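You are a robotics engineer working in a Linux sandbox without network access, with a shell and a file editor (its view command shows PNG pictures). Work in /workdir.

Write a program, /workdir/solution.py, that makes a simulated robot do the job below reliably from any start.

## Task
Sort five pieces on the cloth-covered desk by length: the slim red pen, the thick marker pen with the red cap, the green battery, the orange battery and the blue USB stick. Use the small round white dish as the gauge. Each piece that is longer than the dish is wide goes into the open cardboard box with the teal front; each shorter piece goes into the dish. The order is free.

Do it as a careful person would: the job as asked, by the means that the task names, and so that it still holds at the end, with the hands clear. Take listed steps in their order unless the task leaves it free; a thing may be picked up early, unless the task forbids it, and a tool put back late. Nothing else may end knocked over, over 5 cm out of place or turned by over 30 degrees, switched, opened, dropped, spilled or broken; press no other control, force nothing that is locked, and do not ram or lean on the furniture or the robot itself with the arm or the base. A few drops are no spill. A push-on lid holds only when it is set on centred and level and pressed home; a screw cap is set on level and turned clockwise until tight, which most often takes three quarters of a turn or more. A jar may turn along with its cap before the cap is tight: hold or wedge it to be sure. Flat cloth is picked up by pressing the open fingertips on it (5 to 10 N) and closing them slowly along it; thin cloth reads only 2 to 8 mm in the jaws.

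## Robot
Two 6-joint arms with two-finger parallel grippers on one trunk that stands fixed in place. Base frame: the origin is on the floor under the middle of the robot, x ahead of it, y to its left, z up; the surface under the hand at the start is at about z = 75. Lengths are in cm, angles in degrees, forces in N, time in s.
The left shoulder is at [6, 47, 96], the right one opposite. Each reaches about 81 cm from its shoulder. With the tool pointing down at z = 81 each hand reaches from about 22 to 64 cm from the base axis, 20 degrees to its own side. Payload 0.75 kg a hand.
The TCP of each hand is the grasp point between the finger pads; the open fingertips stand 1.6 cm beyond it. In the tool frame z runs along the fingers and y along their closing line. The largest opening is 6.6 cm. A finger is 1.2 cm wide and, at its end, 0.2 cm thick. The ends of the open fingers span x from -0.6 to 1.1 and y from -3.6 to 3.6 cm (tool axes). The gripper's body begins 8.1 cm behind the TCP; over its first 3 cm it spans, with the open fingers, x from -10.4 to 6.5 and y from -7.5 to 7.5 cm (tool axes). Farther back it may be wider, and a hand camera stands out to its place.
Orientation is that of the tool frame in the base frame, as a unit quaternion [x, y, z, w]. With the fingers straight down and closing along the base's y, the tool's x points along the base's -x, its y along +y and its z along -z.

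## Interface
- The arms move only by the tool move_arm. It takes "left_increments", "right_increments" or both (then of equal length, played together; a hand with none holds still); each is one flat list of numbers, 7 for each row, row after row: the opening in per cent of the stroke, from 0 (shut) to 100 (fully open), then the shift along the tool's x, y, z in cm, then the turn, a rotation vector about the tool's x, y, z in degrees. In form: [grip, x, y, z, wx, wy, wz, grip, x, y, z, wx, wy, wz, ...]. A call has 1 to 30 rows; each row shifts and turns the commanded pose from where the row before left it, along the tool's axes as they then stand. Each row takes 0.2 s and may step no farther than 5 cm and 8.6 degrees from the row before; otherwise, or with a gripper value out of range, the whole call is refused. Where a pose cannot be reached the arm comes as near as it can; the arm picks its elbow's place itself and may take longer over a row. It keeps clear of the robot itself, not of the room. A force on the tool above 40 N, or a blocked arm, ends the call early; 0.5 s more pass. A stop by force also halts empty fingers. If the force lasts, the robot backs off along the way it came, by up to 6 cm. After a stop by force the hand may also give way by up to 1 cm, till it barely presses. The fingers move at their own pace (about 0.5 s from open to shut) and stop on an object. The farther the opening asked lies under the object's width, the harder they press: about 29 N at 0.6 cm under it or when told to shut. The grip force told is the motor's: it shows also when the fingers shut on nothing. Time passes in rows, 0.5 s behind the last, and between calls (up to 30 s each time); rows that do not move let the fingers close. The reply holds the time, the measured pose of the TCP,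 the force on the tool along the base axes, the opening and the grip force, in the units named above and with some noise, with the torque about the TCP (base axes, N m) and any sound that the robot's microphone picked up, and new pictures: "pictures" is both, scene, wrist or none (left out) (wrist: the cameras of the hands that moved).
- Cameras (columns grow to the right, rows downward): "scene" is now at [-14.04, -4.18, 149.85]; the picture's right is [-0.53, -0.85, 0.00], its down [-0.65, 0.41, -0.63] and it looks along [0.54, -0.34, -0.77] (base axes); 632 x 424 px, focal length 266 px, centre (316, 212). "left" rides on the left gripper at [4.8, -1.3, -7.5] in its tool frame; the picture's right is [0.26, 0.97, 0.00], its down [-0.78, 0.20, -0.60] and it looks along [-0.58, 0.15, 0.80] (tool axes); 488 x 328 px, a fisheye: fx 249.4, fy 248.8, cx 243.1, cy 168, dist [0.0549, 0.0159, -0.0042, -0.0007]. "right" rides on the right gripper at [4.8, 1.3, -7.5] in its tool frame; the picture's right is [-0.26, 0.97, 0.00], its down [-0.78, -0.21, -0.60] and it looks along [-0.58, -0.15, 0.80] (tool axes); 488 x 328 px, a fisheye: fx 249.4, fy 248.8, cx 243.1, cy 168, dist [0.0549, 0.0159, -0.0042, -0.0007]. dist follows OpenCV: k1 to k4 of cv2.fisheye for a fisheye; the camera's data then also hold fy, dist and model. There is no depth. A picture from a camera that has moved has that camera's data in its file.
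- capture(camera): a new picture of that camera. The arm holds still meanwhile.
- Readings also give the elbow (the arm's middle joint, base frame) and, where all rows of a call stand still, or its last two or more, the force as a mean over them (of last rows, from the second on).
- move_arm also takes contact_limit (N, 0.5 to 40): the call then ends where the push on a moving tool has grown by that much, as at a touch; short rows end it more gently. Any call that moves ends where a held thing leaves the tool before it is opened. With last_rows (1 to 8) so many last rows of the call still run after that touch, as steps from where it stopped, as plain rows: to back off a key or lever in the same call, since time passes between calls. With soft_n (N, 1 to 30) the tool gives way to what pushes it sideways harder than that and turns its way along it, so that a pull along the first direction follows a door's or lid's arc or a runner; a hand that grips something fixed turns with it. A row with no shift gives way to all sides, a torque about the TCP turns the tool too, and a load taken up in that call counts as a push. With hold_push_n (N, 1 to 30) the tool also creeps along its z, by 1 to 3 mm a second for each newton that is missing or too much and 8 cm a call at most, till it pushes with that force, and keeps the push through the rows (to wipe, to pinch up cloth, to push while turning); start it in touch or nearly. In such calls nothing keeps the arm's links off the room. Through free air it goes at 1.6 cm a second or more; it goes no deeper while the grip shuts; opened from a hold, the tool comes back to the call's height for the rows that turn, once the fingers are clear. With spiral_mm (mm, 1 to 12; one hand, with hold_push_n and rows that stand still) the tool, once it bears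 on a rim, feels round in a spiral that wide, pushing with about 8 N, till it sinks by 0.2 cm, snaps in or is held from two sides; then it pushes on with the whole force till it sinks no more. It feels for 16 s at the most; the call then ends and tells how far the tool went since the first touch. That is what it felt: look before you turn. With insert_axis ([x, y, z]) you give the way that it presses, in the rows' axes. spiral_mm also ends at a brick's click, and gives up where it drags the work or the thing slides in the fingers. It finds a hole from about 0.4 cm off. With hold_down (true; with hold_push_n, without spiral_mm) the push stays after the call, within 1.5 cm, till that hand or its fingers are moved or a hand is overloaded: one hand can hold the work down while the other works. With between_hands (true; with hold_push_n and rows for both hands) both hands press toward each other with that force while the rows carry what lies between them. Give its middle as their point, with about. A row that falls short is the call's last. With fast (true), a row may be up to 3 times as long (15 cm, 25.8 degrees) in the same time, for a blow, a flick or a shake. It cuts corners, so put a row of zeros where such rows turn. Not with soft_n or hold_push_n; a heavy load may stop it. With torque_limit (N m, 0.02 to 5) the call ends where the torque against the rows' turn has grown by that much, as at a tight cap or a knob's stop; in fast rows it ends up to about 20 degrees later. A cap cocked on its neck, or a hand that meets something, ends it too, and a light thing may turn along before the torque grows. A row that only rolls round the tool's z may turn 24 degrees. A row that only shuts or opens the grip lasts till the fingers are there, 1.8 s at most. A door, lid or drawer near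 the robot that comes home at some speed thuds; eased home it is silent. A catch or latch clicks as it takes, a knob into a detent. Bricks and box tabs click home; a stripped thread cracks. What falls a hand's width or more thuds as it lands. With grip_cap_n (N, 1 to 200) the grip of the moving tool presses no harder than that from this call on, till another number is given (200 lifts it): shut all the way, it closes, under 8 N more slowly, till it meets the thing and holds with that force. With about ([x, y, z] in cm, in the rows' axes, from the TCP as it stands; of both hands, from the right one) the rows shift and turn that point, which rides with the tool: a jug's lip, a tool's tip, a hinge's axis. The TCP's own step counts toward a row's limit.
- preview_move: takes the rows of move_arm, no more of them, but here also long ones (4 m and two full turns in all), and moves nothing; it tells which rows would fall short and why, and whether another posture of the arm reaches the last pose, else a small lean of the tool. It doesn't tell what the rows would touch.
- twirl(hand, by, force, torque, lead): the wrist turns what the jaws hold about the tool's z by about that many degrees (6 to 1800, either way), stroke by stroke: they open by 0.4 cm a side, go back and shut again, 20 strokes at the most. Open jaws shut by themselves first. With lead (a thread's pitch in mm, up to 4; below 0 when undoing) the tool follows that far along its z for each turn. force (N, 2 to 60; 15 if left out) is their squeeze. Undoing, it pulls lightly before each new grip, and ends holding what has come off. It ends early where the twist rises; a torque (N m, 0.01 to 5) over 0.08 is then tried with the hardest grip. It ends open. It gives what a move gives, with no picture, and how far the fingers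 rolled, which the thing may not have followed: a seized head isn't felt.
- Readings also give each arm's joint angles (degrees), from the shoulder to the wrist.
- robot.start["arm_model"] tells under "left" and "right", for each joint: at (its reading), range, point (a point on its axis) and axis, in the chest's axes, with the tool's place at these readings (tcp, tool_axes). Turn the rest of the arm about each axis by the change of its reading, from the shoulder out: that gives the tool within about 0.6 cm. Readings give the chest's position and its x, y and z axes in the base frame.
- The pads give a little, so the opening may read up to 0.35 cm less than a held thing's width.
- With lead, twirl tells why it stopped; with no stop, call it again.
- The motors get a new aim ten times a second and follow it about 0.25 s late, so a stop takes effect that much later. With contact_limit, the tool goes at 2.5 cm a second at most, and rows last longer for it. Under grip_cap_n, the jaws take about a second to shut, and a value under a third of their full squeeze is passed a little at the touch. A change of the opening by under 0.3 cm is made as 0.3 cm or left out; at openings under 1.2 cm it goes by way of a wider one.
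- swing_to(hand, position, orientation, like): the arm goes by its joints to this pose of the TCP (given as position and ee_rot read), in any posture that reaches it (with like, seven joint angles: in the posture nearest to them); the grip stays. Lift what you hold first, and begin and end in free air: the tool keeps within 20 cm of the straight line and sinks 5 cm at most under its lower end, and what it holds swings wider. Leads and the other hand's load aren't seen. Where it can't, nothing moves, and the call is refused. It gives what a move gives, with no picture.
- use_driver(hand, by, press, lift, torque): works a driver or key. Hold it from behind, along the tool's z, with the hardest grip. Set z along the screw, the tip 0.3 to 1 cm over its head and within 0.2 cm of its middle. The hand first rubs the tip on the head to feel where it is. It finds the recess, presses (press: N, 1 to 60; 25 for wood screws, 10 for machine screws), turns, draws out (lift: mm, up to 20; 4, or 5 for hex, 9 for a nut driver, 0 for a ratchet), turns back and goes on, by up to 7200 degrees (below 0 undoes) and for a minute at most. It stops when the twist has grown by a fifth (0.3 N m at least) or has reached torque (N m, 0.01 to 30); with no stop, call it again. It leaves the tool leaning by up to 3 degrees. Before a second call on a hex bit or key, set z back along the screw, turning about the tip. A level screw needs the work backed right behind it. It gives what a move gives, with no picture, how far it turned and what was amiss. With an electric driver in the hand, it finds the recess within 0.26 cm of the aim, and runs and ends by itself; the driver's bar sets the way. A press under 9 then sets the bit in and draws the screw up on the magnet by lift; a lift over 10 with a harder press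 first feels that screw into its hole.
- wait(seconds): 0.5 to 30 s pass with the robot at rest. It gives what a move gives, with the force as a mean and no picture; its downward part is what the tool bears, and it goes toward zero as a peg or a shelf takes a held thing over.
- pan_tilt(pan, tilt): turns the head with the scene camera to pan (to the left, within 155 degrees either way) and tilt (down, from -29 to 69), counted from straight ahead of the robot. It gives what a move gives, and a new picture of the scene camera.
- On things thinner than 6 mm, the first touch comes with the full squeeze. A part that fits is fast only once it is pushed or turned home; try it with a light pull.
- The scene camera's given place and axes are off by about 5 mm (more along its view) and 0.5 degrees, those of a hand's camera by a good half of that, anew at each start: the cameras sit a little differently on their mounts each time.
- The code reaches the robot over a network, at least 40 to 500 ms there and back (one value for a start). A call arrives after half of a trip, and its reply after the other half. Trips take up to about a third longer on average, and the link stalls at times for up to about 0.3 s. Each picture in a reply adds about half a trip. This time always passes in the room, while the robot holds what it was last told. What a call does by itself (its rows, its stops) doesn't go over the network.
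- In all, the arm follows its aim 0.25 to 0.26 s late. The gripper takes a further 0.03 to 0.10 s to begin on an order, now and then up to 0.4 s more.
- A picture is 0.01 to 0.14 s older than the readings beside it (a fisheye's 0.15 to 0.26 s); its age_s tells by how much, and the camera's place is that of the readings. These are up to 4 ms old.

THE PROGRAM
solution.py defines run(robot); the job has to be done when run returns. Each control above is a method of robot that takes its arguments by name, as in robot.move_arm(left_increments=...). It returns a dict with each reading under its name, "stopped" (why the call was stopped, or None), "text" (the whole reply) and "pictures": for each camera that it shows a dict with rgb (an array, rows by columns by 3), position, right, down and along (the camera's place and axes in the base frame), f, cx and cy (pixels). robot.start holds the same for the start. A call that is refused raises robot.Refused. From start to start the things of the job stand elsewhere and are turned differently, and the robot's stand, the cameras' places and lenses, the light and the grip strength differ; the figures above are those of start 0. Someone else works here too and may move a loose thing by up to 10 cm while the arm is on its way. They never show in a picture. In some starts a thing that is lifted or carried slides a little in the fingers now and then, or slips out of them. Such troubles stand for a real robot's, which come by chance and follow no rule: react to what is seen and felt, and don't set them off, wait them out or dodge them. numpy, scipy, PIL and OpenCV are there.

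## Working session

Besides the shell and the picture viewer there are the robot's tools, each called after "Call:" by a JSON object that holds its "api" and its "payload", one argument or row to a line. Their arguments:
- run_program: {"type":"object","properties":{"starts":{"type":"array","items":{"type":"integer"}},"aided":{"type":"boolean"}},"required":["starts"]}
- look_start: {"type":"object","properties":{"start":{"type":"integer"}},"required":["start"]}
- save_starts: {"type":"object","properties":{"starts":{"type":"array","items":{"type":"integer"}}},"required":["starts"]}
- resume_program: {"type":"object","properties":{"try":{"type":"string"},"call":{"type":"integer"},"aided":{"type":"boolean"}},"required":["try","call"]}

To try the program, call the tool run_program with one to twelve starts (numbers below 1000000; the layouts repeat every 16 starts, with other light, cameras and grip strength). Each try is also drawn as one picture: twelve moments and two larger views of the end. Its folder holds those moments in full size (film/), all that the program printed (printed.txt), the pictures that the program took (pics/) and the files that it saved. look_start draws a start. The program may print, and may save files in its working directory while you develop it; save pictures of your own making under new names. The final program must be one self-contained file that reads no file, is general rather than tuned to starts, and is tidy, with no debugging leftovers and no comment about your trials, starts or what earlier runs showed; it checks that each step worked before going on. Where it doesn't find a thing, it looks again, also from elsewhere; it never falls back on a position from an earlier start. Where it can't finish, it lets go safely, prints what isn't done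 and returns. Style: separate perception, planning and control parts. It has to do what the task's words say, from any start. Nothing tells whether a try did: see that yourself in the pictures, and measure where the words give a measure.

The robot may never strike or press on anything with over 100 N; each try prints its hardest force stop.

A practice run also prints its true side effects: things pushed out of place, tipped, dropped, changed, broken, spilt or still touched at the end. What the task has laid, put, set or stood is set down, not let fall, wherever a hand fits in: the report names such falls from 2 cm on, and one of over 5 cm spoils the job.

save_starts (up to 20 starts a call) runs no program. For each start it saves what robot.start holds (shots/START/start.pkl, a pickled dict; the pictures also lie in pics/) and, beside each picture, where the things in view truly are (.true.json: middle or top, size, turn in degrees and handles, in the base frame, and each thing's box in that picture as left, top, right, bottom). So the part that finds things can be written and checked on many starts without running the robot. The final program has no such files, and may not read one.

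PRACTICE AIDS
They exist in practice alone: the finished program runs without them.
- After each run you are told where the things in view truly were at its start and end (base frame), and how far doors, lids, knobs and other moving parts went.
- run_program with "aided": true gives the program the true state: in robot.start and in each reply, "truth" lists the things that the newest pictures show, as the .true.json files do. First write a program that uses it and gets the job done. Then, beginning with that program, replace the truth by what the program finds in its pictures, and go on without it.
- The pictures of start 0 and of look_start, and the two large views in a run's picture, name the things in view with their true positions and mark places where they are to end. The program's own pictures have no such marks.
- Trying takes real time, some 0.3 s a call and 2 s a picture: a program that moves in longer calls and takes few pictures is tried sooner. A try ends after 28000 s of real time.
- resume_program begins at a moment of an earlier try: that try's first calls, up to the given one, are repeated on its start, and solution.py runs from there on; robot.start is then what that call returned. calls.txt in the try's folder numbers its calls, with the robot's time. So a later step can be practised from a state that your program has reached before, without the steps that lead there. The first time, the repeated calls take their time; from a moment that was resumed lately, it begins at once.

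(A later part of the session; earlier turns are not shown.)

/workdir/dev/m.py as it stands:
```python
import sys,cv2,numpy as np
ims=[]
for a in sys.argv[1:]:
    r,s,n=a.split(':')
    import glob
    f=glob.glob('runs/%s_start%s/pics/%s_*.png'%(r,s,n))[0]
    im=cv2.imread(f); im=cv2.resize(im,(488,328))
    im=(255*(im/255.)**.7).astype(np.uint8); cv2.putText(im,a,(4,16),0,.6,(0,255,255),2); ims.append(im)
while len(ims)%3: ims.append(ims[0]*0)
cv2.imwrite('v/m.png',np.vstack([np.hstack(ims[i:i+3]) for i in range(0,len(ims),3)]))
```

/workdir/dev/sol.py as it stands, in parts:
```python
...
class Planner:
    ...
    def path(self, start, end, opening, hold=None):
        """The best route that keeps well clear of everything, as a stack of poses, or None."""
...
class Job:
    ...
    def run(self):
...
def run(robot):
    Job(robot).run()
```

Call:
{"api": "run_program", "payload": {
  "starts": [174,175,176,177,178,180,181,182,184,185,188,189]
}}

```text
start 174: the program ran to its end; ended at 318 s after 240 calls; force stops 0; side effects: none; picture: runs/015_start174/film.png
truly, at the start (base frame, cm): pen middle [30.6, 8.9, 75.8], turned 158.0 degrees; software box middle [40.7, -11.1, 86.8], turned -90.0 degrees; marker pen middle [25.5, -7.0, 75.9], turned -90.0 degrees; rechargeable battery middle [45.0, 19.0, 76.0], turned -90.0 degrees; trinket dish middle [56.2, 11.4, 76.2], turned 172.0 degrees; rechargeable battery middle [43.3, 7.3, 76.0], turned 39.0 degrees; usb stick middle [37.0, 17.5, 75.8], turned 0.0 degrees; software box lid middle [46.5, -11.2, 94.2], turned to 170.0 degrees (shut 0.0, open 170.0); handbook cover middle [41.1, -12.0, 79.9], turned to -0.0 degrees (shut 0.0, open 175.0); handbook middle [41.0, -12.0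, 78.7], turned -91.0 degrees; mouse mat middle [36.3, 13.2, 75.1], turned -90.0 degrees; course book middle [41.0, -12.1, 76.2], turned -91.0 degrees; keypad enter key middle [39.5, 34.7, 75.9], slid to -0.0 (shut 0.0, open 0.2); keypad dot key middle [38.4, 36.5, 75.9], slid to -0.0 (shut 0.0, open 0.2); keypad plus key middle [42.3, 34.8, 76.2], slid to -0.0 (shut 0.0, open 0.2); keypad three key middle [40.3, 36.6, 76.0], slid to -0.0 (shut 0.0, open 0.2)
truly, at the end (base frame, cm): pen middle [41.6, -11.2, 82.4], turned -76.0 degrees; software box middle [40.7, -11.1, 86.8], turned -90.0 degrees; marker pen middle [40.1, -11.1, 82.9], turned 79.0 degrees; rechargeable battery middle [54.8, 10.7, 76.5], turned -58.0 degrees; trinket dish middle [56.2, 11.4, 76.2], turned 172.0 degrees; rechargeable battery middle [53.7, 10.1, 77.2], turned 121.0 degrees; usb stick middle [56.4, 11.4, 76.3], turned -149.0 degrees; left key middle [37.9, 46.7, 75.9], slid to -0.0 (shut 0.0, open 0.2); second ctrl key middle [37.7, 50.0, 75.9], slid to -0.0 (shut 0.0, open 0.2); right key middle [38.1, 42.9, 75.9], slid to -0.0 (shut 0.0, open 0.2); up key middle [39.9, 44.9, 76.0], slid to -0.0 (shut 0.0, open 0.2); second shift key middle [39.6, 50.6, 76.0], slid to -0.0 (shut 0.0, open 0.2); headphone plug middle [52.0, -44.5, 79.3], turned -90.0 degrees; menu key middle [37.5, 53.1, 75.9], slid to -0.0 (shut 0.0, open 0.2); enter key middle [41.5, 50.2, 76.2], slid to -0.0 (shut 0.0, open 0.2); slash key middle [39.4, 53.6, 76.0], slid to -0.0 (shut 0.0, open 0.2)
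truly, parts that move: software box lid turns from 0 (shut) to 170 (open) degrees: 170 at the start, 170 to 170 on the way, 170 at the end; handbook cover turns from 0 (shut) to 175 (open) degrees: -0 at the start, -0 to -0 on the way, -0 at the end; keypad enter key slides from 0 (shut) to 2 (open) mm: -0 at the start, -0 to -0 on the way, -0 at the end; keypad dot key slides from 0 (shut) to 2 (open) mm: -0 at the start, -0 to -0 on the way, -0 at the end; keypad plus key slides from 0 (shut) to 2 (open) mm: -0 at the start, -0 to -0 on the way, -0 at the end; keypad three key slides from 0 (shut) to 2 (open) mm: -0 at the start, -0 to -0 on the way, -0 at the end; left key slides from 0 (shut) to 2 (open) mm: -0 at the start, -0 to -0 on the way, -0 at the end; down key slides from 0 (shut) to 2 (open) mm: -0 at the start, -0 to -0 on the way, -0 at the end
blue USB stick: it isn't where it was.
The blue USB stick is in the dish: it is 5.3 cm long, the dish 11.0 cm wide.
The green battery is in the dish: it is 5.0 cm long, the dish 11.0 cm wide.
The orange battery is in the dish: it is 5.0 cm long, the dish 11.0 cm wide.
The slim red pen is in the box: it is 14.0 cm long, the dish 11.0 cm wide.
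The thick marker pen is in the box: it is 13.5 cm long, the dish 11.0 cm wide.

start 175: the program ran to its end; ended at 376 s after 272 calls; force stops 0; side effects: none; picture: runs/015_start175/film.png
truly, at the start (base frame, cm): pen middle [26.6, 7.5, 75.8], turned -73.0 degrees; software box middle [35.7, -16.1, 86.8], turned -90.0 degrees; marker pen middle [20.5, -12.0, 75.9], turned -90.0 degrees; rechargeable battery middle [40.0, 14.0, 76.0], turned -90.0 degrees; trinket dish middle [50.0, 5.0, 76.2], turned -90.0 degrees; rechargeable battery middle [35.5, 0.1, 76.0], turned -96.0 degrees; usb stick middle [32.0, 12.5, 75.8], turned 0.0 degrees; software box lid middle [41.5, -16.2, 94.2], turned to 170.0 degrees (shut 0.0, open 170.0); handbook cover middle [36.1, -17.0, 79.9], turned to -0.0 degrees (shut 0.0, open 175.0); handbook middle [36.0, -17.0, 78.7], turned -91.0 degrees; course book cover middle [36.0, -17.1, 77.5], turned to -0.0 degrees (shut 0.0, open 175.0); mouse mat middle [31.3, 8.2, 75.1], turned -90.0 degrees; course book middle [36.0, -17.1, 76.2], turned -91.0 degrees; keypad enter key middle [34.5, 29.7, 75.9], slid to -0.0 (shut 0.0, open 0.2); keypad plus key middle [37.3, 29.8, 76.2], slid to -0.0 (shut 0.0, open 0.2); keypad minus key middle [39.2, 29.9, 76.4], slid to -0.0 (shut 0.0, open 0.2)
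truly, at the end (base frame, cm): pen middle [35.4, -16.1, 83.1], turned 87.0 degrees; software box middle [35.7, -16.1, 86.8], turned -90.0 degrees; marker pen middle [37.2, -14.1, 86.3], turned -88.0 degrees; trinket dish middle [50.0, 5.0, 76.2], turned -90.0 degrees; rechargeable battery middle [47.6, 4.2, 77.0], turned 108.0 degrees; usb stick middle [50.7, 4.6, 76.3], turned -158.0 degrees; software box lid middle [41.5, -16.1, 94.2], turned to 170.0 degrees (shut 0.0, open 170.0); headphone plug middle [47.0, -49.5, 79.3], turned -90.0 degrees; menu key middle [32.5, 48.1, 75.9], slid to -0.0 (shut 0.0, open 0.2); second shift key middle [34.6, 45.6, 76.0], slid to -0.0 (shut 0.0, open 0.2); second ctrl key middle [32.7, 45.0, 75.9], slid to -0.0 (shut 0.0, open 0.2); enter key middle [36.5, 45.2, 76.2], slid to -0.0 (shut 0.0, open 0.2); backspace key middle [40.2, 45.2, 76.5], slid to -0.0 (shut 0.0, open 0.2); computer keyboard middle [36.9, 49.4, 75.8], turned -87.0 degrees; space bar middle [32.0, 58.0, 75.9], slid to -0.0 (shut 0.0, open 0.2); mic fader middle [46.7, -62.8, 80.2], slid to 0.0 (shut 0.0, open 6.0)
truly, parts that move: software box lid turns from 0 (shut) to 170 (open) degrees: 170 at the start, 170 to 170 on the way, 170 at the end; handbook cover turns from 0 (shut) to 175 (open) degrees: -0 at the start, -0 to -0 on the way, -0 at the end; course book cover turns from 0 (shut) to 175 (open) degrees: -0 at the start, -0 to -0 on the way, -0 at the end; keypad enter key slides from 0 (shut) to 2 (open) mm: -0 at the start, -0 to -0 on the way, -0 at the end; keypad plus key slides from 0 (shut) to 2 (open) mm: -0 at the start, -0 to -0 on the way, -0 at the end; keypad minus key slides from 0 (shut) to 2 (open) mm: -0 at the start, -0 to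 -0 on the way, -0 at the end; slash key slides from 0 (shut) to 2 (open) mm: -0 at the start, -0 to -0 on the way, -0 at the end; menu key slides from 0 (shut) to 2 (open) mm: -0 at the start, -0 to -0 on the way, -0 at the end
green battery: the left arm was stopped: stopped in row 5 (left hand): the held thing left the tool; the commanded pose is now the measured one.
thick marker pen: the right arm didn't follow.
The blue USB stick is in the dish: it is 5.0 cm long, the dish 11.4 cm wide.
The green battery is in the dish: it is 4.7 cm long, the dish 11.4 cm wide.
The orange battery is in the dish: it is 4.7 cm long, the dish 11.4 cm wide.
The slim red pen is in the box: it is 13.9 cm long, the dish 11.4 cm wide.
The thick marker pen is in the box: it is 13.0 cm long, the dish 11.4 cm wide.

start 176: the program ran to its end; ended at 322 s after 213 calls; force stops 0; side effects: none; picture: runs/015_start176/film.png
truly, at the start (base frame, cm): pen middle [25.0, -0.6, 75.8], turned -55.0 degrees; software box middle [35.7, -26.1, 86.8], turned -90.0 degrees; marker pen middle [22.8, -22.9, 75.9], turned 94.0 degrees; rechargeable battery middle [40.0, 4.0, 76.0], turned -90.0 degrees; trinket dish middle [50.0, -5.0, 76.2], turned -90.0 degrees; rechargeable battery middle [35.7, -10.7, 76.0], turned 177.0 degrees; usb stick middle [32.0, 2.5, 75.8], turned 0.0 degrees; software box lid middle [41.5, -26.2, 94.2], turned to 170.0 degrees (shut 0.0, open 170.0); handbook cover middle [36.1, -27.0, 79.9], turned to -0.0 degrees (shut 0.0, open 175.0); handbook middle [36.0, -27.0, 78.7], turned -91.0 degrees; course book middle [36.0, -27.1, 76.2], turned -91.0 degrees; mouse mat middle [31.3, -1.8, 75.1], turned -90.0 degrees; keypad enter key middle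 [34.5, 19.7, 75.9], slid to -0.0 (shut 0.0, open 0.2); keypad plus key middle [37.3, 19.8, 76.2], slid to -0.0 (shut 0.0, open 0.2); keypad dot key middle [33.4, 21.5, 75.9], slid to -0.0 (shut 0.0, open 0.2); keypad three key middle [35.3, 21.6, 76.0], slid to -0.0 (shut 0.0, open 0.2)
truly, at the end (base frame, cm): pen middle [37.4, -26.2, 82.6], turned 77.0 degrees; software box middle [36.2, -26.2, 86.8], turned -91.0 degrees; marker pen middle [35.6, -26.2, 82.8], turned 79.0 degrees; rechargeable battery middle [49.1, -4.1, 76.5], turned -131.0 degrees; trinket dish middle [50.0, -5.0, 76.2], turned -90.0 degrees; rechargeable battery middle [48.4, -3.0, 77.0], turned -134.0 degrees; usb stick middle [50.7, -5.1, 76.3], turned -42.0 degrees; software box lid middle [41.9, -26.3, 94.2], turned to 170.0 degrees (shut 0.0, open 170.0); n key middle [34.0, 46.2, 76.0], slid to -0.0 (shut 0.0, open 0.2); b key middle [33.9, 48.1, 76.0], slid to -0.0 (shut 0.0, open 0.2); space bar middle [32.0, 47.9, 75.9], slid to -0.0 (shut 0.0, open 0.2); h key middle [35.8, 47.2, 76.2], slid to -0.0 (shut 0.0, open 0.2); m key middle [34.1, 44.3, 76.0], slid to -0.0 (shut 0.0, open 0.2); v key middle [33.8, 49.9, 76.0], slid to -0.0 (shut 0.0, open 0.2); j key middle [35.9, 45.3, 76.2], slid to -0.0 (shut 0.0, open 0.2); g key middle [35.7, 49.1, 76.2], slid to -0.0 (shut 0.0, open 0.2)
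truly, parts that move: software box lid turns from 0 (shut) to 170 (open) degrees: 170 at the start, 170 to 170 on the way, 170 at the end; handbook cover turns from 0 (shut) to 175 (open) degrees: -0 at the start, -0 to -0 on the way, -0 at the end; keypad enter key slides from 0 (shut) to 2 (open) mm: -0 at the start, -0 to -0 on the way, -0 at the end; keypad plus key slides from 0 (shut) to 2 (open) mm: -0 at the start, -0 to -0 on the way, -0 at the end; keypad dot key slides from 0 (shut) to 2 (open) mm: -0 at the start, -0 to -0 on the way, -0 at the end; keypad three key slides from 0 (shut) to 2 (open) mm: -0 at the start, -0 to -0 on the way, -0 at the end; n key slides from 0 (shut) to 2 (open) mm: -0 at the start, -0 to -0 on the way, -0 at the end; b key slides from 0 (shut) to 2 (open) mm: -0 at the start, -0 to -0 on the way, -0 at the end
The blue USB stick is in the dish: it is 5.6 cm long, the dish 11.2 cm wide.
The green battery is in the dish: it is 4.6 cm long, the dish 11.2 cm wide.
The orange battery is in the dish: it is 4.7 cm long, the dish 11.2 cm wide.
The slim red pen is in the box: it is 13.6 cm long, the dish 11.2 cm wide.
The thick marker pen is in the box: it is 13.5 cm long, the dish 11.2 cm wide.

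start 177: the program ran to its end; ended at 348 s after 223 calls; force stops 0; side effects: none; picture: runs/015_start177/film.png
truly, at the start (base frame, cm): pen middle [29.2, 13.0, 75.8], turned -124.0 degrees; software box middle [40.7, -11.1, 86.8], turned -90.0 degrees; marker pen middle [24.3, -8.1, 75.9], turned 91.0 degrees; rechargeable battery middle [45.0, 19.0, 76.0], turned -90.0 degrees; trinket dish middle [55.0, 10.0, 76.2], turned -90.0 degrees; rechargeable battery middle [42.1, 9.6, 76.0], turned -69.0 degrees; usb stick middle [37.0, 17.5, 75.8], turned 0.0 degrees; software box lid middle [46.5, -11.2, 94.2], turned to 170.0 degrees (shut 0.0, open 170.0); handbook cover middle [41.1, -12.0, 79.9], turned to -0.0 degrees (shut 0.0, open 175.0); handbook middle [41.0, -12.0, 78.7], turned -91.0 degrees; mouse mat middle [36.3, 13.2, 75.1], turned -90.0 degrees; course book middle [41.0, -12.1, 76.2], turned -91.0 degrees; keypad enter key middle [39.5, 34.7, 75.9], slid to -0.0 (shut 0.0, open 0.2); keypad dot key middle [38.4, 36.5, 75.9], slid to -0.0 (shut 0.0, open 0.2); keypad plus key middle [42.3, 34.8, 76.2], slid to -0.0 (shut 0.0, open 0.2); keypad three key middle [40.3, 36.6, 76.0], slid to -0.0 (shut 0.0, open 0.2)
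truly, at the end (base frame, cm): pen middle [41.6, -11.1, 82.5], turned 101.0 degrees; software box middle [40.7, -11.1, 86.8], turned -90.0 degrees; marker pen middle [39.1, -9.0, 86.3], turned -88.0 degrees; rechargeable battery middle [53.7, 9.0, 76.5], turned -61.0 degrees; trinket dish middle [55.1, 9.9, 76.2], turned -90.0 degrees; rechargeable battery middle [56.0, 11.9, 76.7], turned -30.0 degrees; usb stick middle [55.5, 9.3, 76.3], turned 31.0 degrees; second ctrl key middle [37.7, 50.0, 75.9], slid to -0.0 (shut 0.0, open 0.2); headphone plug middle [52.0, -44.5, 79.3], turned -90.0 degrees; second shift key middle [39.6, 50.6, 76.0], slid to -0.0 (shut 0.0, open 0.2); menu key middle [37.5, 53.1, 75.9], slid to -0.0 (shut 0.0, open 0.2); enter key middle [41.5, 50.2, 76.2], slid to -0.0 (shut 0.0, open 0.2); keypad zero key middle [38.3, 39.3, 75.9], slid to -0.0 (shut 0.0, open 0.2); mic fader middle [51.7, -57.8, 80.2], slid to 0.0 (shut 0.0, open 6.0); computer keyboard middle [41.9, 54.4, 75.8], turned -87.0 degrees; keypad enter key middle [39.5, 34.7, 75.9], slid to -0.0 (shut 0.0, open 0.2)
truly, parts that move: software box lid turns from 0 (shut) to 170 (open) degrees: 170 at the start, 170 to 170 on the way, 170 at the end; handbook cover turns from 0 (shut) to 175 (open) degrees: -0 at the start, -0 to -0 on the way, -0 at the end; keypad enter key slides from 0 (shut) to 2 (open) mm: -0 at the start, -0 to -0 on the way, -0 at the end; keypad dot key slides from 0 (shut) to 2 (open) mm: -0 at the start, -0 to -0 on the way, -0 at the end; keypad plus key slides from 0 (shut) to 2 (open) mm: -0 at the start, -0 to -0 on the way, -0 at the end; keypad three key slides from 0 (shut) to 2 (open) mm: -0 at the start, -0 to -0 on the way, -0 at the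 end; left key slides from 0 (shut) to 2 (open) mm: -0 at the start, -0 to -0 on the way, -0 at the end; second ctrl key slides from 0 (shut) to 2 (open) mm: -0 at the start, -0 to -0 on the way, -0 at the end
The blue USB stick is in the dish: it is 5.1 cm long, the dish 10.7 cm wide.
The green battery is in the dish: it is 4.9 cm long, the dish 10.7 cm wide.
The orange battery is in the dish: it is 4.5 cm long, the dish 10.7 cm wide.
The slim red pen is in the box: it is 13.5 cm long, the dish 10.7 cm wide.
The thick marker pen is in the box: it is 13.4 cm long, the dish 10.7 cm wide.

start 178: the program ran to its end; ended at 273 s after 211 calls; force stops 0; side effects: none; picture: runs/015_start178/film.png
truly, at the start (base frame, cm): pen middle [34.8, 9.8, 75.8], turned 12.0 degrees; software box middle [45.7, -11.1, 86.8], turned -90.0 degrees; marker pen middle [30.5, -7.0, 75.9], turned -90.0 degrees; rechargeable battery middle [50.0, 19.0, 76.0], turned -90.0 degrees; trinket dish middle [60.0, 10.0, 76.2], turned -90.0 degrees; rechargeable battery middle [47.8, 8.1, 76.0], turned 154.0 degrees; usb stick middle [42.0, 17.5, 75.8], turned 0.0 degrees; software box lid middle [51.5, -11.2, 94.2], turned to 170.0 degrees (shut 0.0, open 170.0); handbook cover middle [46.1, -12.0, 79.9], turned to -0.0 degrees (shut 0.0, open 175.0); handbook middle [46.0, -12.0, 78.7], turned -91.0 degrees; mouse mat middle [41.3, 13.2, 75.1], turned -90.0 degrees; course book middle [46.0, -12.1, 76.2], turned -91.0 degrees; keypad enter key middle [44.5, 34.7, 75.9], slid to -0.0 (shut 0.0, open 0.2); keypad dot key middle [43.4, 36.5, 75.9], slid to -0.0 (shut 0.0, open 0.2); keypad plus key middle [47.3, 34.8, 76.2], slid to -0.0 (shut 0.0, open 0.2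); keypad three key middle [45.3, 36.6, 76.0], slid to -0.0 (shut 0.0, open 0.2)
truly, at the end (base frame, cm): pen middle [46.7, -11.1, 82.5], turned 101.0 degrees; software box middle [45.7, -11.1, 86.8], turned -90.0 degrees; rechargeable battery middle [59.7, 8.5, 76.5], turned -28.0 degrees; trinket dish middle [60.1, 10.0, 76.2], turned -90.0 degrees; rechargeable battery middle [61.2, 12.0, 76.8], turned 138.0 degrees; usb stick middle [60.7, 10.1, 76.3], turned -129.0 degrees; second ctrl key middle [42.7, 50.0, 75.9], slid to -0.0 (shut 0.0, open 0.2); down key middle [43.0, 44.8, 75.9], slid to -0.0 (shut 0.0, open 0.2); menu key middle [42.6, 53.1, 75.9], slid to -0.0 (shut 0.0, open 0.2); right key middle [43.1, 42.9, 75.9], slid to -0.0 (shut 0.0, open 0.2); second shift key middle [44.6, 50.6, 76.0], slid to -0.0 (shut 0.0, open 0.2); up key middle [44.9, 44.9, 76.0], slid to -0.0 (shut 0.0, open 0.2); keypad zero key middle [43.3, 39.3, 75.9], slid to -0.0 (shut 0.0, open 0.2); enter key middle [46.5, 50.2, 76.2], slid to -0.0 (shut 0.0, open 0.2); keypad one key middle [45.1, 40.4, 76.0], slid to -0.0 (shut 0.0, open 0.2); manual middle [31.7, -65.0, 75.8], turned -90.0 degrees
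truly, parts that move: software box lid turns from 0 (shut) to 170 (open) degrees: 170 at the start, 170 to 170 on the way, 170 at the end; handbook cover turns from 0 (shut) to 175 (open) degrees: -0 at the start, -0 to -0 on the way, -0 at the end; keypad enter key slides from 0 (shut) to 2 (open) mm: -0 at the start, -0 to -0 on the way, -0 at the end; keypad dot key slides from 0 (shut) to 2 (open) mm: -0 at the start, -0 to -0 on the way, -0 at the end; keypad plus key slides from 0 (shut) to 2 (open) mm: -0 at the start, -0 to -0 on the way, -0 at the end; keypad three key slides from 0 (shut) to 2 (open) mm: -0 at the start, -0 to -0 on the way, -0 at the end; left key slides from 0 (shut) to 2 (open) mm: -0 at the start, -0 to -0 on the way, -0 at the end; second ctrl key slides from 0 (shut) to 2 (open) mm: -0 at the start, -0 to -0 on the way, -0 at the end
The blue USB stick is in the dish: it is 5.2 cm long, the dish 10.8 cm wide.
The green battery is in the dish: it is 4.9 cm long, the dish 10.8 cm wide.
The orange battery is in the dish: it is 5.0 cm long, the dish 10.8 cm wide.
The slim red pen is in the box: it is 14.2 cm long, the dish 10.8 cm wide.
The thick marker pen is in the box: it is 13.3 cm long, the dish 10.8 cm wide.

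start 180: the program ran to its end; ended at 334 s after 229 calls; force stops 0; side effects: none; picture: runs/015_start180/film.png
truly, at the start (base frame, cm): pen middle [31.6, 0.9, 75.8], turned -96.0 degrees; software box middle [40.7, -21.1, 86.8], turned -90.0 degrees; marker pen middle [25.5, -17.0, 75.9], turned -90.0 degrees; rechargeable battery middle [45.0, 9.0, 76.0], turned -90.0 degrees; trinket dish middle [55.0, 0.0, 76.2], turned -90.0 degrees; rechargeable battery middle [39.7, -4.5, 76.0], turned 25.0 degrees; usb stick middle [37.0, 7.5, 75.8], turned 0.0 degrees; software box lid middle [46.5, -21.2, 94.2], turned to 170.0 degrees (shut 0.0, open 170.0); handbook cover middle [41.1, -22.0, 79.9], turned to -0.0 degrees (shut 0.0, open 175.0); handbook middle [41.0, -22.0, 78.7], turned -91.0 degrees; mouse mat middle [36.3, 3.2, 75.1], turned -90.0 degrees; course book middle [41.0, -22.1, 76.2], turned -91.0 degrees; keypad enter key middle [39.5, 24.7, 75.9], slid to -0.0 (shut 0.0, open 0.2); keypad dot key middle [38.4, 26.5, 75.9], slid to -0.0 (shut 0.0, open 0.2); keypad plus key middle [42.3, 24.8, 76.2], slid to -0.0 (shut 0.0, open 0.2); keypad three key middle [40.3, 26.6, 76.0], slid to -0.0 (shut 0.0, open 0.2)
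truly, at the end (base frame, cm): software box middle [40.7, -21.2, 86.8], turned -90.0 degrees; marker pen middle [42.3, -21.2, 83.6], turned -91.0 degrees; rechargeable battery middle [53.8, -1.4, 76.5], turned -39.0 degrees; trinket dish middle [55.0, 0.0, 76.2], turned -90.0 degrees; rechargeable battery middle [55.9, 1.5, 76.5], turned -34.0 degrees; usb stick middle [54.5, 0.3, 76.3], turned 56.0 degrees; software box lid middle [46.5, -21.2, 94.2], turned to 170.0 degrees (shut 0.0, open 170.0); space bar middle [37.0, 52.9, 75.9], slid to -0.0 (shut 0.0, open 0.2); second ctrl key middle [37.7, 40.0, 75.9], slid to -0.0 (shut 0.0, open 0.2); headphone plug middle [52.0, -54.5, 79.3], turned -90.0 degrees; second shift key middle [39.6, 40.6, 76.0], slid to -0.0 (shut 0.0, open 0.2); enter key middle [41.5, 40.2, 76.2], slid to -0.0 (shut 0.0, open 0.2); computer keyboard middle [41.9, 44.3, 75.8], turned -87.0 degrees; shift key middle [38.3, 63.6, 76.0], slid to -0.0 (shut 0.0, open 0.2)
truly, parts that move: software box lid turns from 0 (shut) to 170 (open) degrees: 170 at the start, 170 to 170 on the way, 170 at the end; handbook cover turns from 0 (shut) to 175 (open) degrees: -0 at the start, -0 to -0 on the way, -0 at the end; keypad enter key slides from 0 (shut) to 2 (open) mm: -0 at the start, -0 to -0 on the way, -0 at the end; keypad dot key slides from 0 (shut) to 2 (open) mm: -0 at the start, -0 to -0 on the way, -0 at the end; keypad plus key slides from 0 (shut) to 2 (open) mm: -0 at the start, -0 to -0 on the way, -0 at the end; keypad three key slides from 0 (shut) to 2 (open) mm: -0 at the start, -0 to -0 on the way, -0 at the end; second alt key slides from 0 (shut) to 2 (open) mm: -0 at the start, -0 to -0 on the way, -0 at the end; comma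 key slides from 0 (shut) to 2 (open) mm: -0 at the start, -0 to -0 on the way, -0 at the end
blue USB stick: it isn't where it was.
The blue USB stick is in the dish: it is 5.5 cm long, the dish 10.8 cm wide.
The green battery is in the dish: it is 4.7 cm long, the dish 10.8 cm wide.
The orange battery is in the dish: it is 5.0 cm long, the dish 10.8 cm wide.
The slim red pen is in the box: it is 13.6 cm long, the dish 10.8 cm wide.
The thick marker pen is in the box: it is 13.2 cm long, the dish 10.8 cm wide.

start 181: the program ran to its end; ended at 303 s after 219 calls; force stops 0; side effects: none; picture: runs/015_start181/film.png
truly, at the start (base frame, cm): pen middle [34.0, 12.2, 75.8], turned 75.0 degrees; software box middle [45.7, -11.1, 86.8], turned -90.0 degrees; marker pen middle [31.4, -4.4, 75.9], turned 95.0 degrees; rechargeable battery middle [50.0, 19.0, 76.0], turned -90.0 degrees; trinket dish middle [60.0, 10.0, 76.2], turned -90.0 degrees; rechargeable battery middle [47.4, 8.2, 76.0], turned -60.0 degrees; usb stick middle [42.0, 17.5, 75.8], turned 0.0 degrees; software box lid middle [51.5, -11.2, 94.2], turned to 170.0 degrees (shut 0.0, open 170.0); handbook cover middle [46.1, -12.0, 79.9], turned to -0.0 degrees (shut 0.0, open 175.0); handbook middle [46.0, -12.0, 78.7], turned -91.0 degrees; mouse mat middle [41.3, 13.2, 75.1], turned -90.0 degrees; course book middle [46.0, -12.1, 76.2], turned -91.0 degrees; keypad enter key middle [44.5, 34.7, 75.9], slid to -0.0 (shut 0.0, open 0.2); keypad dot key middle [43.4, 36.5, 75.9], slid to -0.0 (shut 0.0, open 0.2); keypad plus key middle [47.3, 34.8, 76.2], slid to -0.0 (shut 0.0, open 0.2); keypad three key middle [45.3, 36.6, 76.0], slid to -0.0 (shut 0.0, open 0.2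)
truly, at the end (base frame, cm): pen middle [45.1, -11.1, 83.0], turned -90.0 degrees; software box middle [45.7, -11.0, 86.8], turned -90.0 degrees; marker pen middle [45.6, -10.9, 84.3], turned -74.0 degrees; rechargeable battery middle [59.6, 8.6, 76.5], turned -31.0 degrees; trinket dish middle [60.0, 10.0, 76.2], turned -90.0 degrees; rechargeable battery middle [60.8, 11.8, 76.6], turned -27.0 degrees; usb stick middle [60.4, 10.1, 76.3], turned 60.0 degrees; second ctrl key middle [42.7, 50.0, 75.9], slid to -0.0 (shut 0.0, open 0.2); second shift key middle [44.6, 50.6, 76.0], slid to -0.0 (shut 0.0, open 0.2); keypad zero key middle [43.3, 39.3, 75.9], slid to -0.0 (shut 0.0, open 0.2); enter key middle [46.5, 50.2, 76.2], slid to -0.0 (shut 0.0, open 0.2); manual middle [31.7, -65.0, 75.8], turned -90.0 degrees; headphone plug middle [57.0, -44.5, 79.3], turned -90.0 degrees
truly, parts that move: software box lid turns from 0 (shut) to 170 (open) degrees: 170 at the start, 170 to 170 on the way, 170 at the end; handbook cover turns from 0 (shut) to 175 (open) degrees: -0 at the start, -0 to -0 on the way, -0 at the end; keypad enter key slides from 0 (shut) to 2 (open) mm: -0 at the start, -0 to -0 on the way, -0 at the end; keypad dot key slides from 0 (shut) to 2 (open) mm: -0 at the start, -0 to -0 on the way, -0 at the end; keypad plus key slides from 0 (shut) to 2 (open) mm: -0 at the start, -0 to -0 on the way, -0 at the end; keypad three key slides from 0 (shut) to 2 (open) mm: -0 at the start, -0 to -0 on the way, -0 at the end; left key slides from 0 (shut) to 2 (open) mm: -0 at the start, -0 to -0 on the way, -0 at the end; second ctrl key slides from 0 (shut) to 2 (open) mm: -0 at the start, -0 to -0 on the way, -0 at the end
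The blue USB stick is in the dish: it is 5.3 cm long, the dish 11.0 cm wide.
The green battery is in the dish: it is 4.9 cm long, the dish 11.0 cm wide.
The orange battery is in the dish: it is 4.5 cm long, the dish 11.0 cm wide.
The slim red pen is in the box: it is 14.2 cm long, the dish 11.0 cm wide.
The thick marker pen is in the box: it is 13.6 cm long, the dish 11.0 cm wide.

start 182: the program ran to its end; ended at 286 s after 216 calls; force stops 0; side effects: none; picture: runs/015_start182/film.png
truly, at the start (base frame, cm): pen middle [34.5, -7.9, 75.8], turned -8.0 degrees; software box middle [45.7, -26.1, 86.8], turned -90.0 degrees; marker pen middle [29.1, -20.5, 75.9], turned 95.0 degrees; rechargeable battery middle [50.0, 4.0, 76.0], turned -90.0 degrees; trinket dish middle [60.0, -5.0, 76.2], turned -90.0 degrees; rechargeable battery middle [50.7, -3.5, 76.0], turned 43.0 degrees; usb stick middle [42.0, 2.5, 75.8], turned 0.0 degrees; software box lid middle [51.5, -26.2, 94.2], turned to 170.0 degrees (shut 0.0, open 170.0); handbook cover middle [46.1, -27.0, 79.9], turned to -0.0 degrees (shut 0.0, open 175.0); handbook middle [46.0, -27.0, 78.7], turned -91.0 degrees; mouse mat middle [41.3, -1.8, 75.1], turned -90.0 degrees; course book middle [46.0, -27.1, 76.2], turned -91.0 degrees; keypad enter key middle [44.5, 19.7, 75.9], slid to -0.0 (shut 0.0, open 0.2); keypad dot key middle [43.4, 21.5, 75.9], slid to -0.0 (shut 0.0, open 0.2); keypad three key middle [45.3, 21.6, 76.0], slid to -0.0 (shut 0.0, open 0.2); keypad plus key middle [47.3, 19.8, 76.2], slid to -0.0 (shut 0.0, open 0.2)
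truly, at the end (base frame, cm): pen middle [46.3, -26.1, 82.4], turned -105.0 degrees; software box middle [45.7, -26.1, 86.8], turned -90.0 degrees; marker pen middle [44.2, -26.1, 83.2], turned 89.0 degrees; rechargeable battery middle [59.2, -3.8, 76.5], turned -159.0 degrees; trinket dish middle [60.0, -5.0, 76.2], turned -90.0 degrees; rechargeable battery middle [60.5, -7.0, 76.6], turned 18.0 degrees; usb stick middle [60.3, -5.3, 76.3], turned -72.0 degrees; software box lid middle [51.5, -26.2, 94.2], turned to 170.0 degrees (shut 0.0, open 170.0); space bar middle [42.0, 48.0, 75.9], slid to -0.0 (shut 0.0, open 0.2); b key middle [43.9, 48.1, 76.0], slid to -0.0 (shut 0.0, open 0.2); v key middle [43.8, 49.9, 76.0], slid to -0.0 (shut 0.0, open 0.2); n key middle [44.0, 46.2, 76.0], slid to -0.0 (shut 0.0, open 0.2); c key middle [43.7, 51.8, 76.0], slid to -0.0 (shut 0.0, open 0.2); alt key middle [41.6, 55.2, 75.9], slid to -0.0 (shut 0.0, open 0.2); m key middle [44.1, 44.3, 76.0], slid to -0.0 (shut 0.0, open 0.2); second alt key middle [42.4, 40.7, 75.9], slid to -0.0 (shut 0.0, open 0.2)
truly, parts that move: software box lid turns from 0 (shut) to 170 (open) degrees: 170 at the start, 170 to 170 on the way, 170 at the end; handbook cover turns from 0 (shut) to 175 (open) degrees: -0 at the start, -0 to -0 on the way, -0 at the end; keypad enter key slides from 0 (shut) to 2 (open) mm: -0 at the start, -0 to -0 on the way, -0 at the end; keypad dot key slides from 0 (shut) to 2 (open) mm: -0 at the start, -0 to -0 on the way, -0 at the end; keypad three key slides from 0 (shut) to 2 (open) mm: -0 at the start, -0 to -0 on the way, -0 at the end; keypad plus key slides from 0 (shut) to 2 (open) mm: -0 at the start, -0 to -0 on the way, -0 at the end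; space bar slides from 0 (shut) to 2 (open) mm: -0 at the start, -0 to -0 on the way, -0 at the end; b key slides from 0 (shut) to 2 (open) mm: -0 at the start, -0 to -0 on the way, -0 at the end
The blue USB stick is in the dish: it is 5.3 cm long, the dish 11.1 cm wide.
The green battery is in the dish: it is 4.8 cm long, the dish 11.1 cm wide.
The orange battery is in the dish: it is 4.5 cm long, the dish 11.1 cm wide.
The slim red pen is in the box: it is 14.7 cm long, the dish 11.1 cm wide.
The thick marker pen is in the box: it is 13.3 cm long, the dish 11.1 cm wide.

start 184: the program ran to its end; ended at 286 s after 217 calls; force stops 0; side effects: none; picture: runs/015_start184/film.png
truly, at the start (base frame, cm): pen middle [32.2, -8.3, 75.8], turned 136.0 degrees; software box middle [40.7, -26.1, 86.8], turned -90.0 degrees; marker pen middle [25.5, -22.0, 75.9], turned -90.0 degrees; rechargeable battery middle [45.0, 4.0, 76.0], turned -90.0 degrees; trinket dish middle [56.4, -5.1, 76.2], turned -6.0 degrees; rechargeable battery middle [43.7, -8.1, 76.0], turned -14.0 degrees; usb stick middle [37.0, 2.5, 75.8], turned 0.0 degrees; software box lid middle [46.5, -26.2, 94.2], turned to 170.0 degrees (shut 0.0, open 170.0); handbook cover middle [41.1, -27.0, 79.9], turned to -0.0 degrees (shut 0.0, open 175.0); mouse mat middle [36.3, -1.8, 75.1], turned -90.0 degrees; handbook middle [41.0, -27.0, 78.7], turned -91.0 degrees; keypad enter key middle [39.5, 19.7, 75.9], slid to -0.0 (shut 0.0, open 0.2); course book cover middle [41.0, -27.1, 77.5], turned to -0.0 degrees (shut 0.0, open 175.0); keypad dot key middle [38.4, 21.5, 75.9], slid to -0.0 (shut 0.0, open 0.2); keypad plus key middle [42.3, 19.8, 76.2], slid to -0.0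 (shut 0.0, open 0.2); keypad three key middle [40.3, 21.6, 76.0], slid to -0.0 (shut 0.0, open 0.2)
truly, at the end (base frame, cm): pen middle [41.4, -26.2, 83.0], turned 90.0 degrees; software box middle [40.7, -26.2, 86.8], turned -90.0 degrees; marker pen middle [40.6, -26.3, 84.2], turned -74.0 degrees; rechargeable battery middle [57.2, -6.7, 76.5], turned -149.0 degrees; trinket dish middle [56.4, -5.2, 76.2], turned -6.0 degrees; rechargeable battery middle [55.6, -3.6, 76.5], turned 24.0 degrees; usb stick middle [56.4, -5.2, 76.3], turned -61.0 degrees; software box lid middle [46.5, -26.2, 94.2], turned to 170.0 degrees (shut 0.0, open 170.0); space bar middle [37.0, 47.9, 75.9], slid to -0.0 (shut 0.0, open 0.2); b key middle [38.9, 48.0, 76.0], slid to -0.0 (shut 0.0, open 0.2); v key middle [38.8, 49.9, 76.0], slid to -0.0 (shut 0.0, open 0.2); n key middle [39.0, 46.2, 76.0], slid to -0.0 (shut 0.0, open 0.2); c key middle [38.7, 51.8, 76.0], slid to -0.0 (shut 0.0, open 0.2); m key middle [39.1, 44.3, 76.0], slid to -0.0 (shut 0.0, open 0.2); g key middle [40.7, 49.1, 76.2], slid to -0.0 (shut 0.0, open 0.2); h key middle [40.8, 47.2, 76.2], slid to -0.0 (shut 0.0, open 0.2)
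truly, parts that move: software box lid turns from 0 (shut) to 170 (open) degrees: 170 at the start, 170 to 170 on the way, 170 at the end; handbook cover turns from 0 (shut) to 175 (open) degrees: -0 at the start, -0 to -0 on the way, -0 at the end; keypad enter key slides from 0 (shut) to 2 (open) mm: -0 at the start, -0 to -0 on the way, -0 at the end; course book cover turns from 0 (shut) to 175 (open) degrees: -0 at the start, -0 to -0 on the way, -0 at the end; keypad dot key slides from 0 (shut) to 2 (open) mm: -0 at the start, -0 to -0 on the way, -0 at the end; keypad plus key slides from 0 (shut) to 2 (open) mm: -0 at the start, -0 to -0 on the way, -0 at the end; keypad three key slides from 0 (shut) to 2 (open) mm: -0 at the start, -0 to -0 on the way, -0 at the end; space bar slides from 0 (shut) to 2 (open) mm: -0 at the start, -0 to -0 on the way, -0 at the end
The blue USB stick is in the dish: it is 5.3 cm long, the dish 10.8 cm wide.
The green battery is in the dish: it is 4.9 cm long, the dish 10.8 cm wide.
The orange battery is in the dish: it is 4.6 cm long, the dish 10.8 cm wide.
The slim red pen is in the box: it is 13.5 cm long, the dish 10.8 cm wide.
The thick marker pen is in the box: it is 13.3 cm long, the dish 10.8 cm wide.

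start 185: the program ran to its end; ended at 369 s after 243 calls; force stops 0; side effects: none; picture: runs/015_start185/film.png
truly, at the start (base frame, cm): pen middle [41.6, 9.6, 75.8], turned -157.0 degrees; software box middle [50.7, -11.1, 86.8], turned -90.0 degrees; marker pen middle [36.4, -4.5, 75.9], turned -107.0 degrees; rechargeable battery middle [55.0, 19.0, 76.0], turned -90.0 degrees; trinket dish middle [65.0, 10.0, 76.2], turned -90.0 degrees; rechargeable battery middle [52.0, 7.8, 76.0], turned 70.0 degrees; usb stick middle [47.0, 17.5, 75.8], turned 0.0 degrees; software box lid middle [56.5, -11.2, 94.2], turned to 170.0 degrees (shut 0.0, open 170.0); handbook cover middle [51.1, -12.0, 79.9], turned to -0.0 degrees (shut 0.0, open 175.0); handbook middle [51.0, -12.0, 78.7], turned -91.0 degrees; mouse mat middle [46.3, 13.2, 75.1], turned -90.0 degrees; course book middle [51.0, -12.1, 76.2], turned -91.0 degrees; keypad enter key middle [49.5, 34.7, 75.9], slid to -0.0 (shut 0.0, open 0.2); keypad dot key middle [48.4, 36.5, 75.9], slid to -0.0 (shut 0.0, open 0.2)
truly, at the end (base frame, cm): pen middle [51.4, -11.2, 82.3], turned -75.0 degrees; software box middle [50.7, -11.1, 86.8], turned -90.0 degrees; marker pen middle [50.0, -11.1, 82.9], turned 98.0 degrees; rechargeable battery middle [64.3, 9.0, 76.5], turned -20.0 degrees; trinket dish middle [65.0, 10.1, 76.2], turned -90.0 degrees; rechargeable battery middle [63.7, 11.0, 77.5], turned 156.0 degrees; manual middle [36.7, -65.0, 75.8], turned -90.0 degrees; left key middle [47.9, 46.7, 75.9], slid to -0.0 (shut 0.0, open 0.2); second ctrl key middle [47.7, 50.0, 75.9], slid to -0.0 (shut 0.0, open 0.2); down key middle [48.0, 44.8, 75.9], slid to -0.0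 (shut 0.0, open 0.2)
truly, parts that move: software box lid turns from 0 (shut) to 170 (open) degrees: 170 at the start, 170 to 170 on the way, 170 at the end; handbook cover turns from 0 (shut) to 175 (open) degrees: -0 at the start, -0 to -0 on the way, -0 at the end; keypad enter key slides from 0 (shut) to 2 (open) mm: -0 at the start, -0 to -0 on the way, -0 at the end; keypad dot key slides from 0 (shut) to 2 (open) mm: -0 at the start, -0 to -0 on the way, -0 at the end; left key slides from 0 (shut) to 2 (open) mm: -0 at the start, -0 to -0 on the way, -0 at the end; second ctrl key slides from 0 (shut) to 2 (open) mm: -0 at the start, -0 to -0 on the way, -0 at the end; down key slides from 0 (shut) to 2 (open) mm: -0 at the start, -0 to -0 on the way, -0 at the end; right key slides from 0 (shut) to 2 (open) mm: -0 at the start, -0 to -0 on the way, -0 at the end
orange battery: it isn't where it was.
The blue USB stick is in the dish: it is 5.2 cm long, the dish 10.8 cm wide.
The green battery is in the dish: it is 5.0 cm long, the dish 10.8 cm wide.
The orange battery is in the dish: it is 4.9 cm long, the dish 10.8 cm wide.
The slim red pen is in the box: it is 14.1 cm long, the dish 10.8 cm wide.
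The thick marker pen is in the box: it is 13.2 cm long, the dish 10.8 cm wide.

start 188: the program ran to its end; ended at 421 s after 283 calls; force stops 0; side effects: none; picture: runs/015_start188/film.png
truly, at the start (base frame, cm): pen middle [30.5, 0.2, 75.8], turned 14.0 degrees; software box middle [40.7, -21.1, 86.8], turned -90.0 degrees; marker pen middle [26.2, -18.1, 75.9], turned 71.0 degrees; rechargeable battery middle [45.0, 9.0, 76.0], turned -90.0 degrees; trinket dish middle [55.0, 0.0, 76.2], turned -90.0 degrees; rechargeable battery middle [42.2, -2.1, 76.0], turned -163.0 degrees; usb stick middle [37.0, 7.5, 75.8], turned 0.0 degrees; software box lid middle [46.5, -21.2, 94.2], turned to 170.0 degrees (shut 0.0, open 170.0); handbook cover middle [41.1, -22.0, 79.9], turned to -0.0 degrees (shut 0.0, open 175.0); handbook middle [41.0, -22.0, 78.7], turned -91.0 degrees; course book middle [41.0, -22.1, 76.2], turned -91.0 degrees; mouse mat middle [36.3, 3.2, 75.1], turned -90.0 degrees; keypad enter key middle [39.5, 24.7, 75.9], slid to -0.0 (shut 0.0, open 0.2); keypad dot key middle [38.4, 26.5, 75.9], slid to -0.0 (shut 0.0, open 0.2); keypad plus key middle [42.3, 24.8, 76.2], slid to -0.0 (shut 0.0, open 0.2); keypad three key middle [40.3, 26.6, 76.0], slid to -0.0 (shut 0.0, open 0.2)
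truly, at the end (base frame, cm): pen middle [41.1, -21.3, 83.1], turned -92.0 degrees; software box middle [40.7, -21.2, 86.8], turned -90.0 degrees; marker pen middle [40.8, -21.8, 84.2], turned -109.0 degrees; rechargeable battery middle [56.3, 1.2, 76.5], turned -40.0 degrees; trinket dish middle [55.0, 0.0, 76.2], turned -90.0 degrees; rechargeable battery middle [53.6, -1.3, 76.5], turned 133.0 degrees; usb stick middle [54.9, 0.0, 76.3], turned 43.0 degrees; software box lid middle [46.5, -21.2, 94.2], turned to 170.0 degrees (shut 0.0, open 170.0); menu key middle [37.6, 43.1, 75.9], slid to -0.0 (shut 0.0, open 0.2); space bar middle [37.0, 52.9, 75.9], slid to -0.0 (shut 0.0, open 0.2); second ctrl key middle [37.7, 40.0, 75.9], slid to -0.0 (shut 0.0, open 0.2); second shift key middle [39.6, 40.6, 76.0], slid to -0.0 (shut 0.0, open 0.2); headphone plug middle [52.0, -54.5, 79.3], turned -90.0 degrees; enter key middle [41.5, 40.2, 76.2], slid to -0.0 (shut 0.0, open 0.2); computer keyboard middle [41.9, 44.3, 75.8], turned -87.0 degrees; shift key middle [38.3, 63.6, 76.0], slid to -0.0 (shut 0.0, open 0.2)
truly, parts that move: software box lid turns from 0 (shut) to 170 (open) degrees: 170 at the start, 170 to 170 on the way, 170 at the end; handbook cover turns from 0 (shut) to 175 (open) degrees: -0 at the start, -0 to -0 on the way, -0 at the end; keypad enter key slides from 0 (shut) to 2 (open) mm: -0 at the start, -0 to -0 on the way, -0 at the end; keypad dot key slides from 0 (shut) to 2 (open) mm: -0 at the start, -0 to -0 on the way, -0 at the end; keypad plus key slides from 0 (shut) to 2 (open) mm: -0 at the start, -0 to -0 on the way, -0 at the end; keypad three key slides from 0 (shut) to 2 (open) mm: -0 at the start, -0 to -0 on the way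, -0 at the end; second alt key slides from 0 (shut) to 2 (open) mm: -0 at the start, -0 to -0 on the way, -0 at the end; comma key slides from 0 (shut) to 2 (open) mm: -0 at the start, -0 to -0 on the way, -0 at the end
thick marker pen: it lies elsewhere than was thought.
thick marker pen: it isn't seen in the box.
The blue USB stick is in the dish: it is 5.2 cm long, the dish 11.0 cm wide.
The green battery is in the dish: it is 4.8 cm long, the dish 11.0 cm wide.
The orange battery is in the dish: it is 4.7 cm long, the dish 11.0 cm wide.
The slim red pen is in the box: it is 14.2 cm long, the dish 11.0 cm wide.
The thick marker pen is in the box: it is 13.3 cm long, the dish 11.0 cm wide.

start 189: the program ran to its end; ended at 350 s after 220 calls; force stops 0; side effects: none; picture: runs/015_start189/film.png
truly, at the start (base frame, cm): pen middle [42.4, 12.3, 75.8], turned 88.0 degrees; software box middle [50.7, -11.1, 86.8], turned -90.0 degrees; marker pen middle [36.7, -5.2, 75.9], turned -96.0 degrees; rechargeable battery middle [55.0, 19.0, 76.0], turned -90.0 degrees; trinket dish middle [65.0, 10.0, 76.2], turned -90.0 degrees; rechargeable battery middle [48.8, 5.2, 76.0], turned -41.0 degrees; usb stick middle [47.0, 17.5, 75.8], turned 0.0 degrees; software box lid middle [56.5, -11.2, 94.2], turned to 170.0 degrees (shut 0.0, open 170.0); handbook cover middle [51.1, -12.0, 79.9], turned to -0.0 degrees (shut 0.0, open 175.0); handbook middle [51.0, -12.0, 78.7], turned -91.0 degrees; mouse mat middle [46.3, 13.2, 75.1], turned -90.0 degrees; course book middle [51.0, -12.1, 76.2], turned -91.0 degrees; keypad enter key middle [49.5, 34.7, 75.9], slid to -0.0 (shut 0.0, open 0.2); keypad dot key middle [48.4, 36.5, 75.9],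 slid to -0.0 (shut 0.0, open 0.2); keypad three key middle [50.3, 36.6, 76.0], slid to -0.0 (shut 0.0, open 0.2)
truly, at the end (base frame, cm): pen middle [51.6, -11.2, 82.6], turned -77.0 degrees; software box middle [50.7, -11.1, 86.8], turned -90.0 degrees; marker pen middle [50.2, -11.1, 82.8], turned 79.0 degrees; rechargeable battery middle [63.9, 9.1, 76.5], turned -36.0 degrees; trinket dish middle [65.0, 10.0, 76.2], turned -90.0 degrees; rechargeable battery middle [65.6, 11.5, 77.5], turned -12.0 degrees; usb stick middle [65.6, 10.7, 76.3], turned 64.0 degrees; manual middle [36.7, -65.0, 75.8], turned -90.0 degrees; right key middle [48.1, 42.9, 75.9], slid to -0.0 (shut 0.0, open 0.2)
truly, parts that move: software box lid turns from 0 (shut) to 170 (open) degrees: 170 at the start, 170 to 170 on the way, 170 at the end; handbook cover turns from 0 (shut) to 175 (open) degrees: -0 at the start, -0 to -0 on the way, -0 at the end; keypad enter key slides from 0 (shut) to 2 (open) mm: -0 at the start, -0 to -0 on the way, -0 at the end; keypad dot key slides from 0 (shut) to 2 (open) mm: -0 at the start, -0 to -0 on the way, -0 at the end; keypad three key slides from 0 (shut) to 2 (open) mm: -0 at the start, -0 to -0 on the way, -0 at the end; left key slides from 0 (shut) to 2 (open) mm: -0 at the start, -0 to -0 on the way, -0 at the end; second ctrl key slides from 0 (shut) to 2 (open) mm: -0 at the start, -0 to -0 on the way, -0 at the end; down key slides from 0 (shut) to 2 (open) mm: -0 at the start, -0 to -0 on the way, -0 at the end
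The blue USB stick is in the dish: it is 5.3 cm long, the dish 11.3 cm wide.
The green battery is in the dish: it is 5.1 cm long, the dish 11.3 cm wide.
The orange battery is in the dish: it is 4.6 cm long, the dish 11.3 cm wide.
The slim red pen is in the box: it is 14.0 cm long, the dish 11.3 cm wide.
The thick marker pen is in the box: it is 13.5 cm long, the dish 11.3 cm wide.
```

```bash
cd /workdir; python - <<'EOF'
import glob,subprocess,os
a=[]
for s in (175,178,180,185,188,176):
    f=sorted(x for x in glob.glob('runs/015_start%d/pics/*.png'%s) if 'scene' not in x)[-1]
    a.append('015:%d:%s'%(s,os.path.basename(f)[:3]))
print(a); subprocess.run(['python','dev/m.py',*a])
EOF
for s in 175 188; do ls runs/015_start$s/pics | grep png | tail -24 | tr '\n' ' '; echo; done; grep -n -i "wait" runs/015_start175/calls.txt | cut -c1-200; tail -50 runs/015_start175/calls.txt | cut -c1-160
```

```text
['015:175:303', '015:178:239', '015:180:260', '015:185:272', '015:188:317', '015:176:241']
201_right.png 215_right.png 219_scene.png 220_right.png 233_right.png 234_scene.png 236_scene.png 237_scene.png 239_left.png 244_right.png 245_scene.png 248_right.png 251_right.png 259_scene.png 261_right.png 262_scene.png 265_right.png 267_right.png 272_right.png 288_right.png 290_scene.png 291_right.png 303_right.png 306_scene.png 
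268_right.png 270_right.png 273_right.png 274_scene.png 276_scene.png 277_scene.png 280_right.png 282_right.png 284_right.png 287_right.png 289_right.png 291_right.png 293_right.png 296_right.png 298_right.png 300_right.png 302_right.png 306_right.png 308_right.png 310_right.png 312_right.png 314_right.png 317_right.png 319_scene.png 
224:224 311.4 s wait
223 309.3 s move_arm
224 311.4 s wait
225 312.4 s move_arm
226 313.6 s move_arm
227 313.7 s capture
228 320.5 s move_arm
229 321.3 s move_arm
230 321.4 s capture
231 327.3 s move_arm
232 328.1 s move_arm
233 328.9 s move_arm
234 330.2 s move_arm
235 331.0 s move_arm
236 332.4 s move_arm
237 333.5 s move_arm
238 334.3 s move_arm
239 335.1 s move_arm
240 335.9 s move_arm
241 337.2 s move_arm
242 338.0 s move_arm
243 338.8 s move_arm
244 339.6 s move_arm
245 340.4 s move_arm
246 341.2 s move_arm
247 342.0 s move_arm
248 342.9 s move_arm
249 343.7 s move_arm
250 344.5 s move_arm
251 345.3 s move_arm
252 346.1 s move_arm
253 347.3 s move_arm
254 348.5 s move_arm
255 349.3 s move_arm
256 355.3 s move_arm
257 355.4 s capture
258 356.9 s move_arm
259 358.0 s move_arm
260 358.8 s move_arm
261 359.6 s move_arm
262 360.4 s move_arm
263 361.2 s move_arm
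264 362.0 s move_arm
265 362.8 s move_arm
266 364.0 s move_arm
267 365.6 s move_arm
268 366.8 s move_arm
269 369.1 s move_arm
270 369.9 s move_arm
271 375.6 s move_arm
272 375.7 s capture
```

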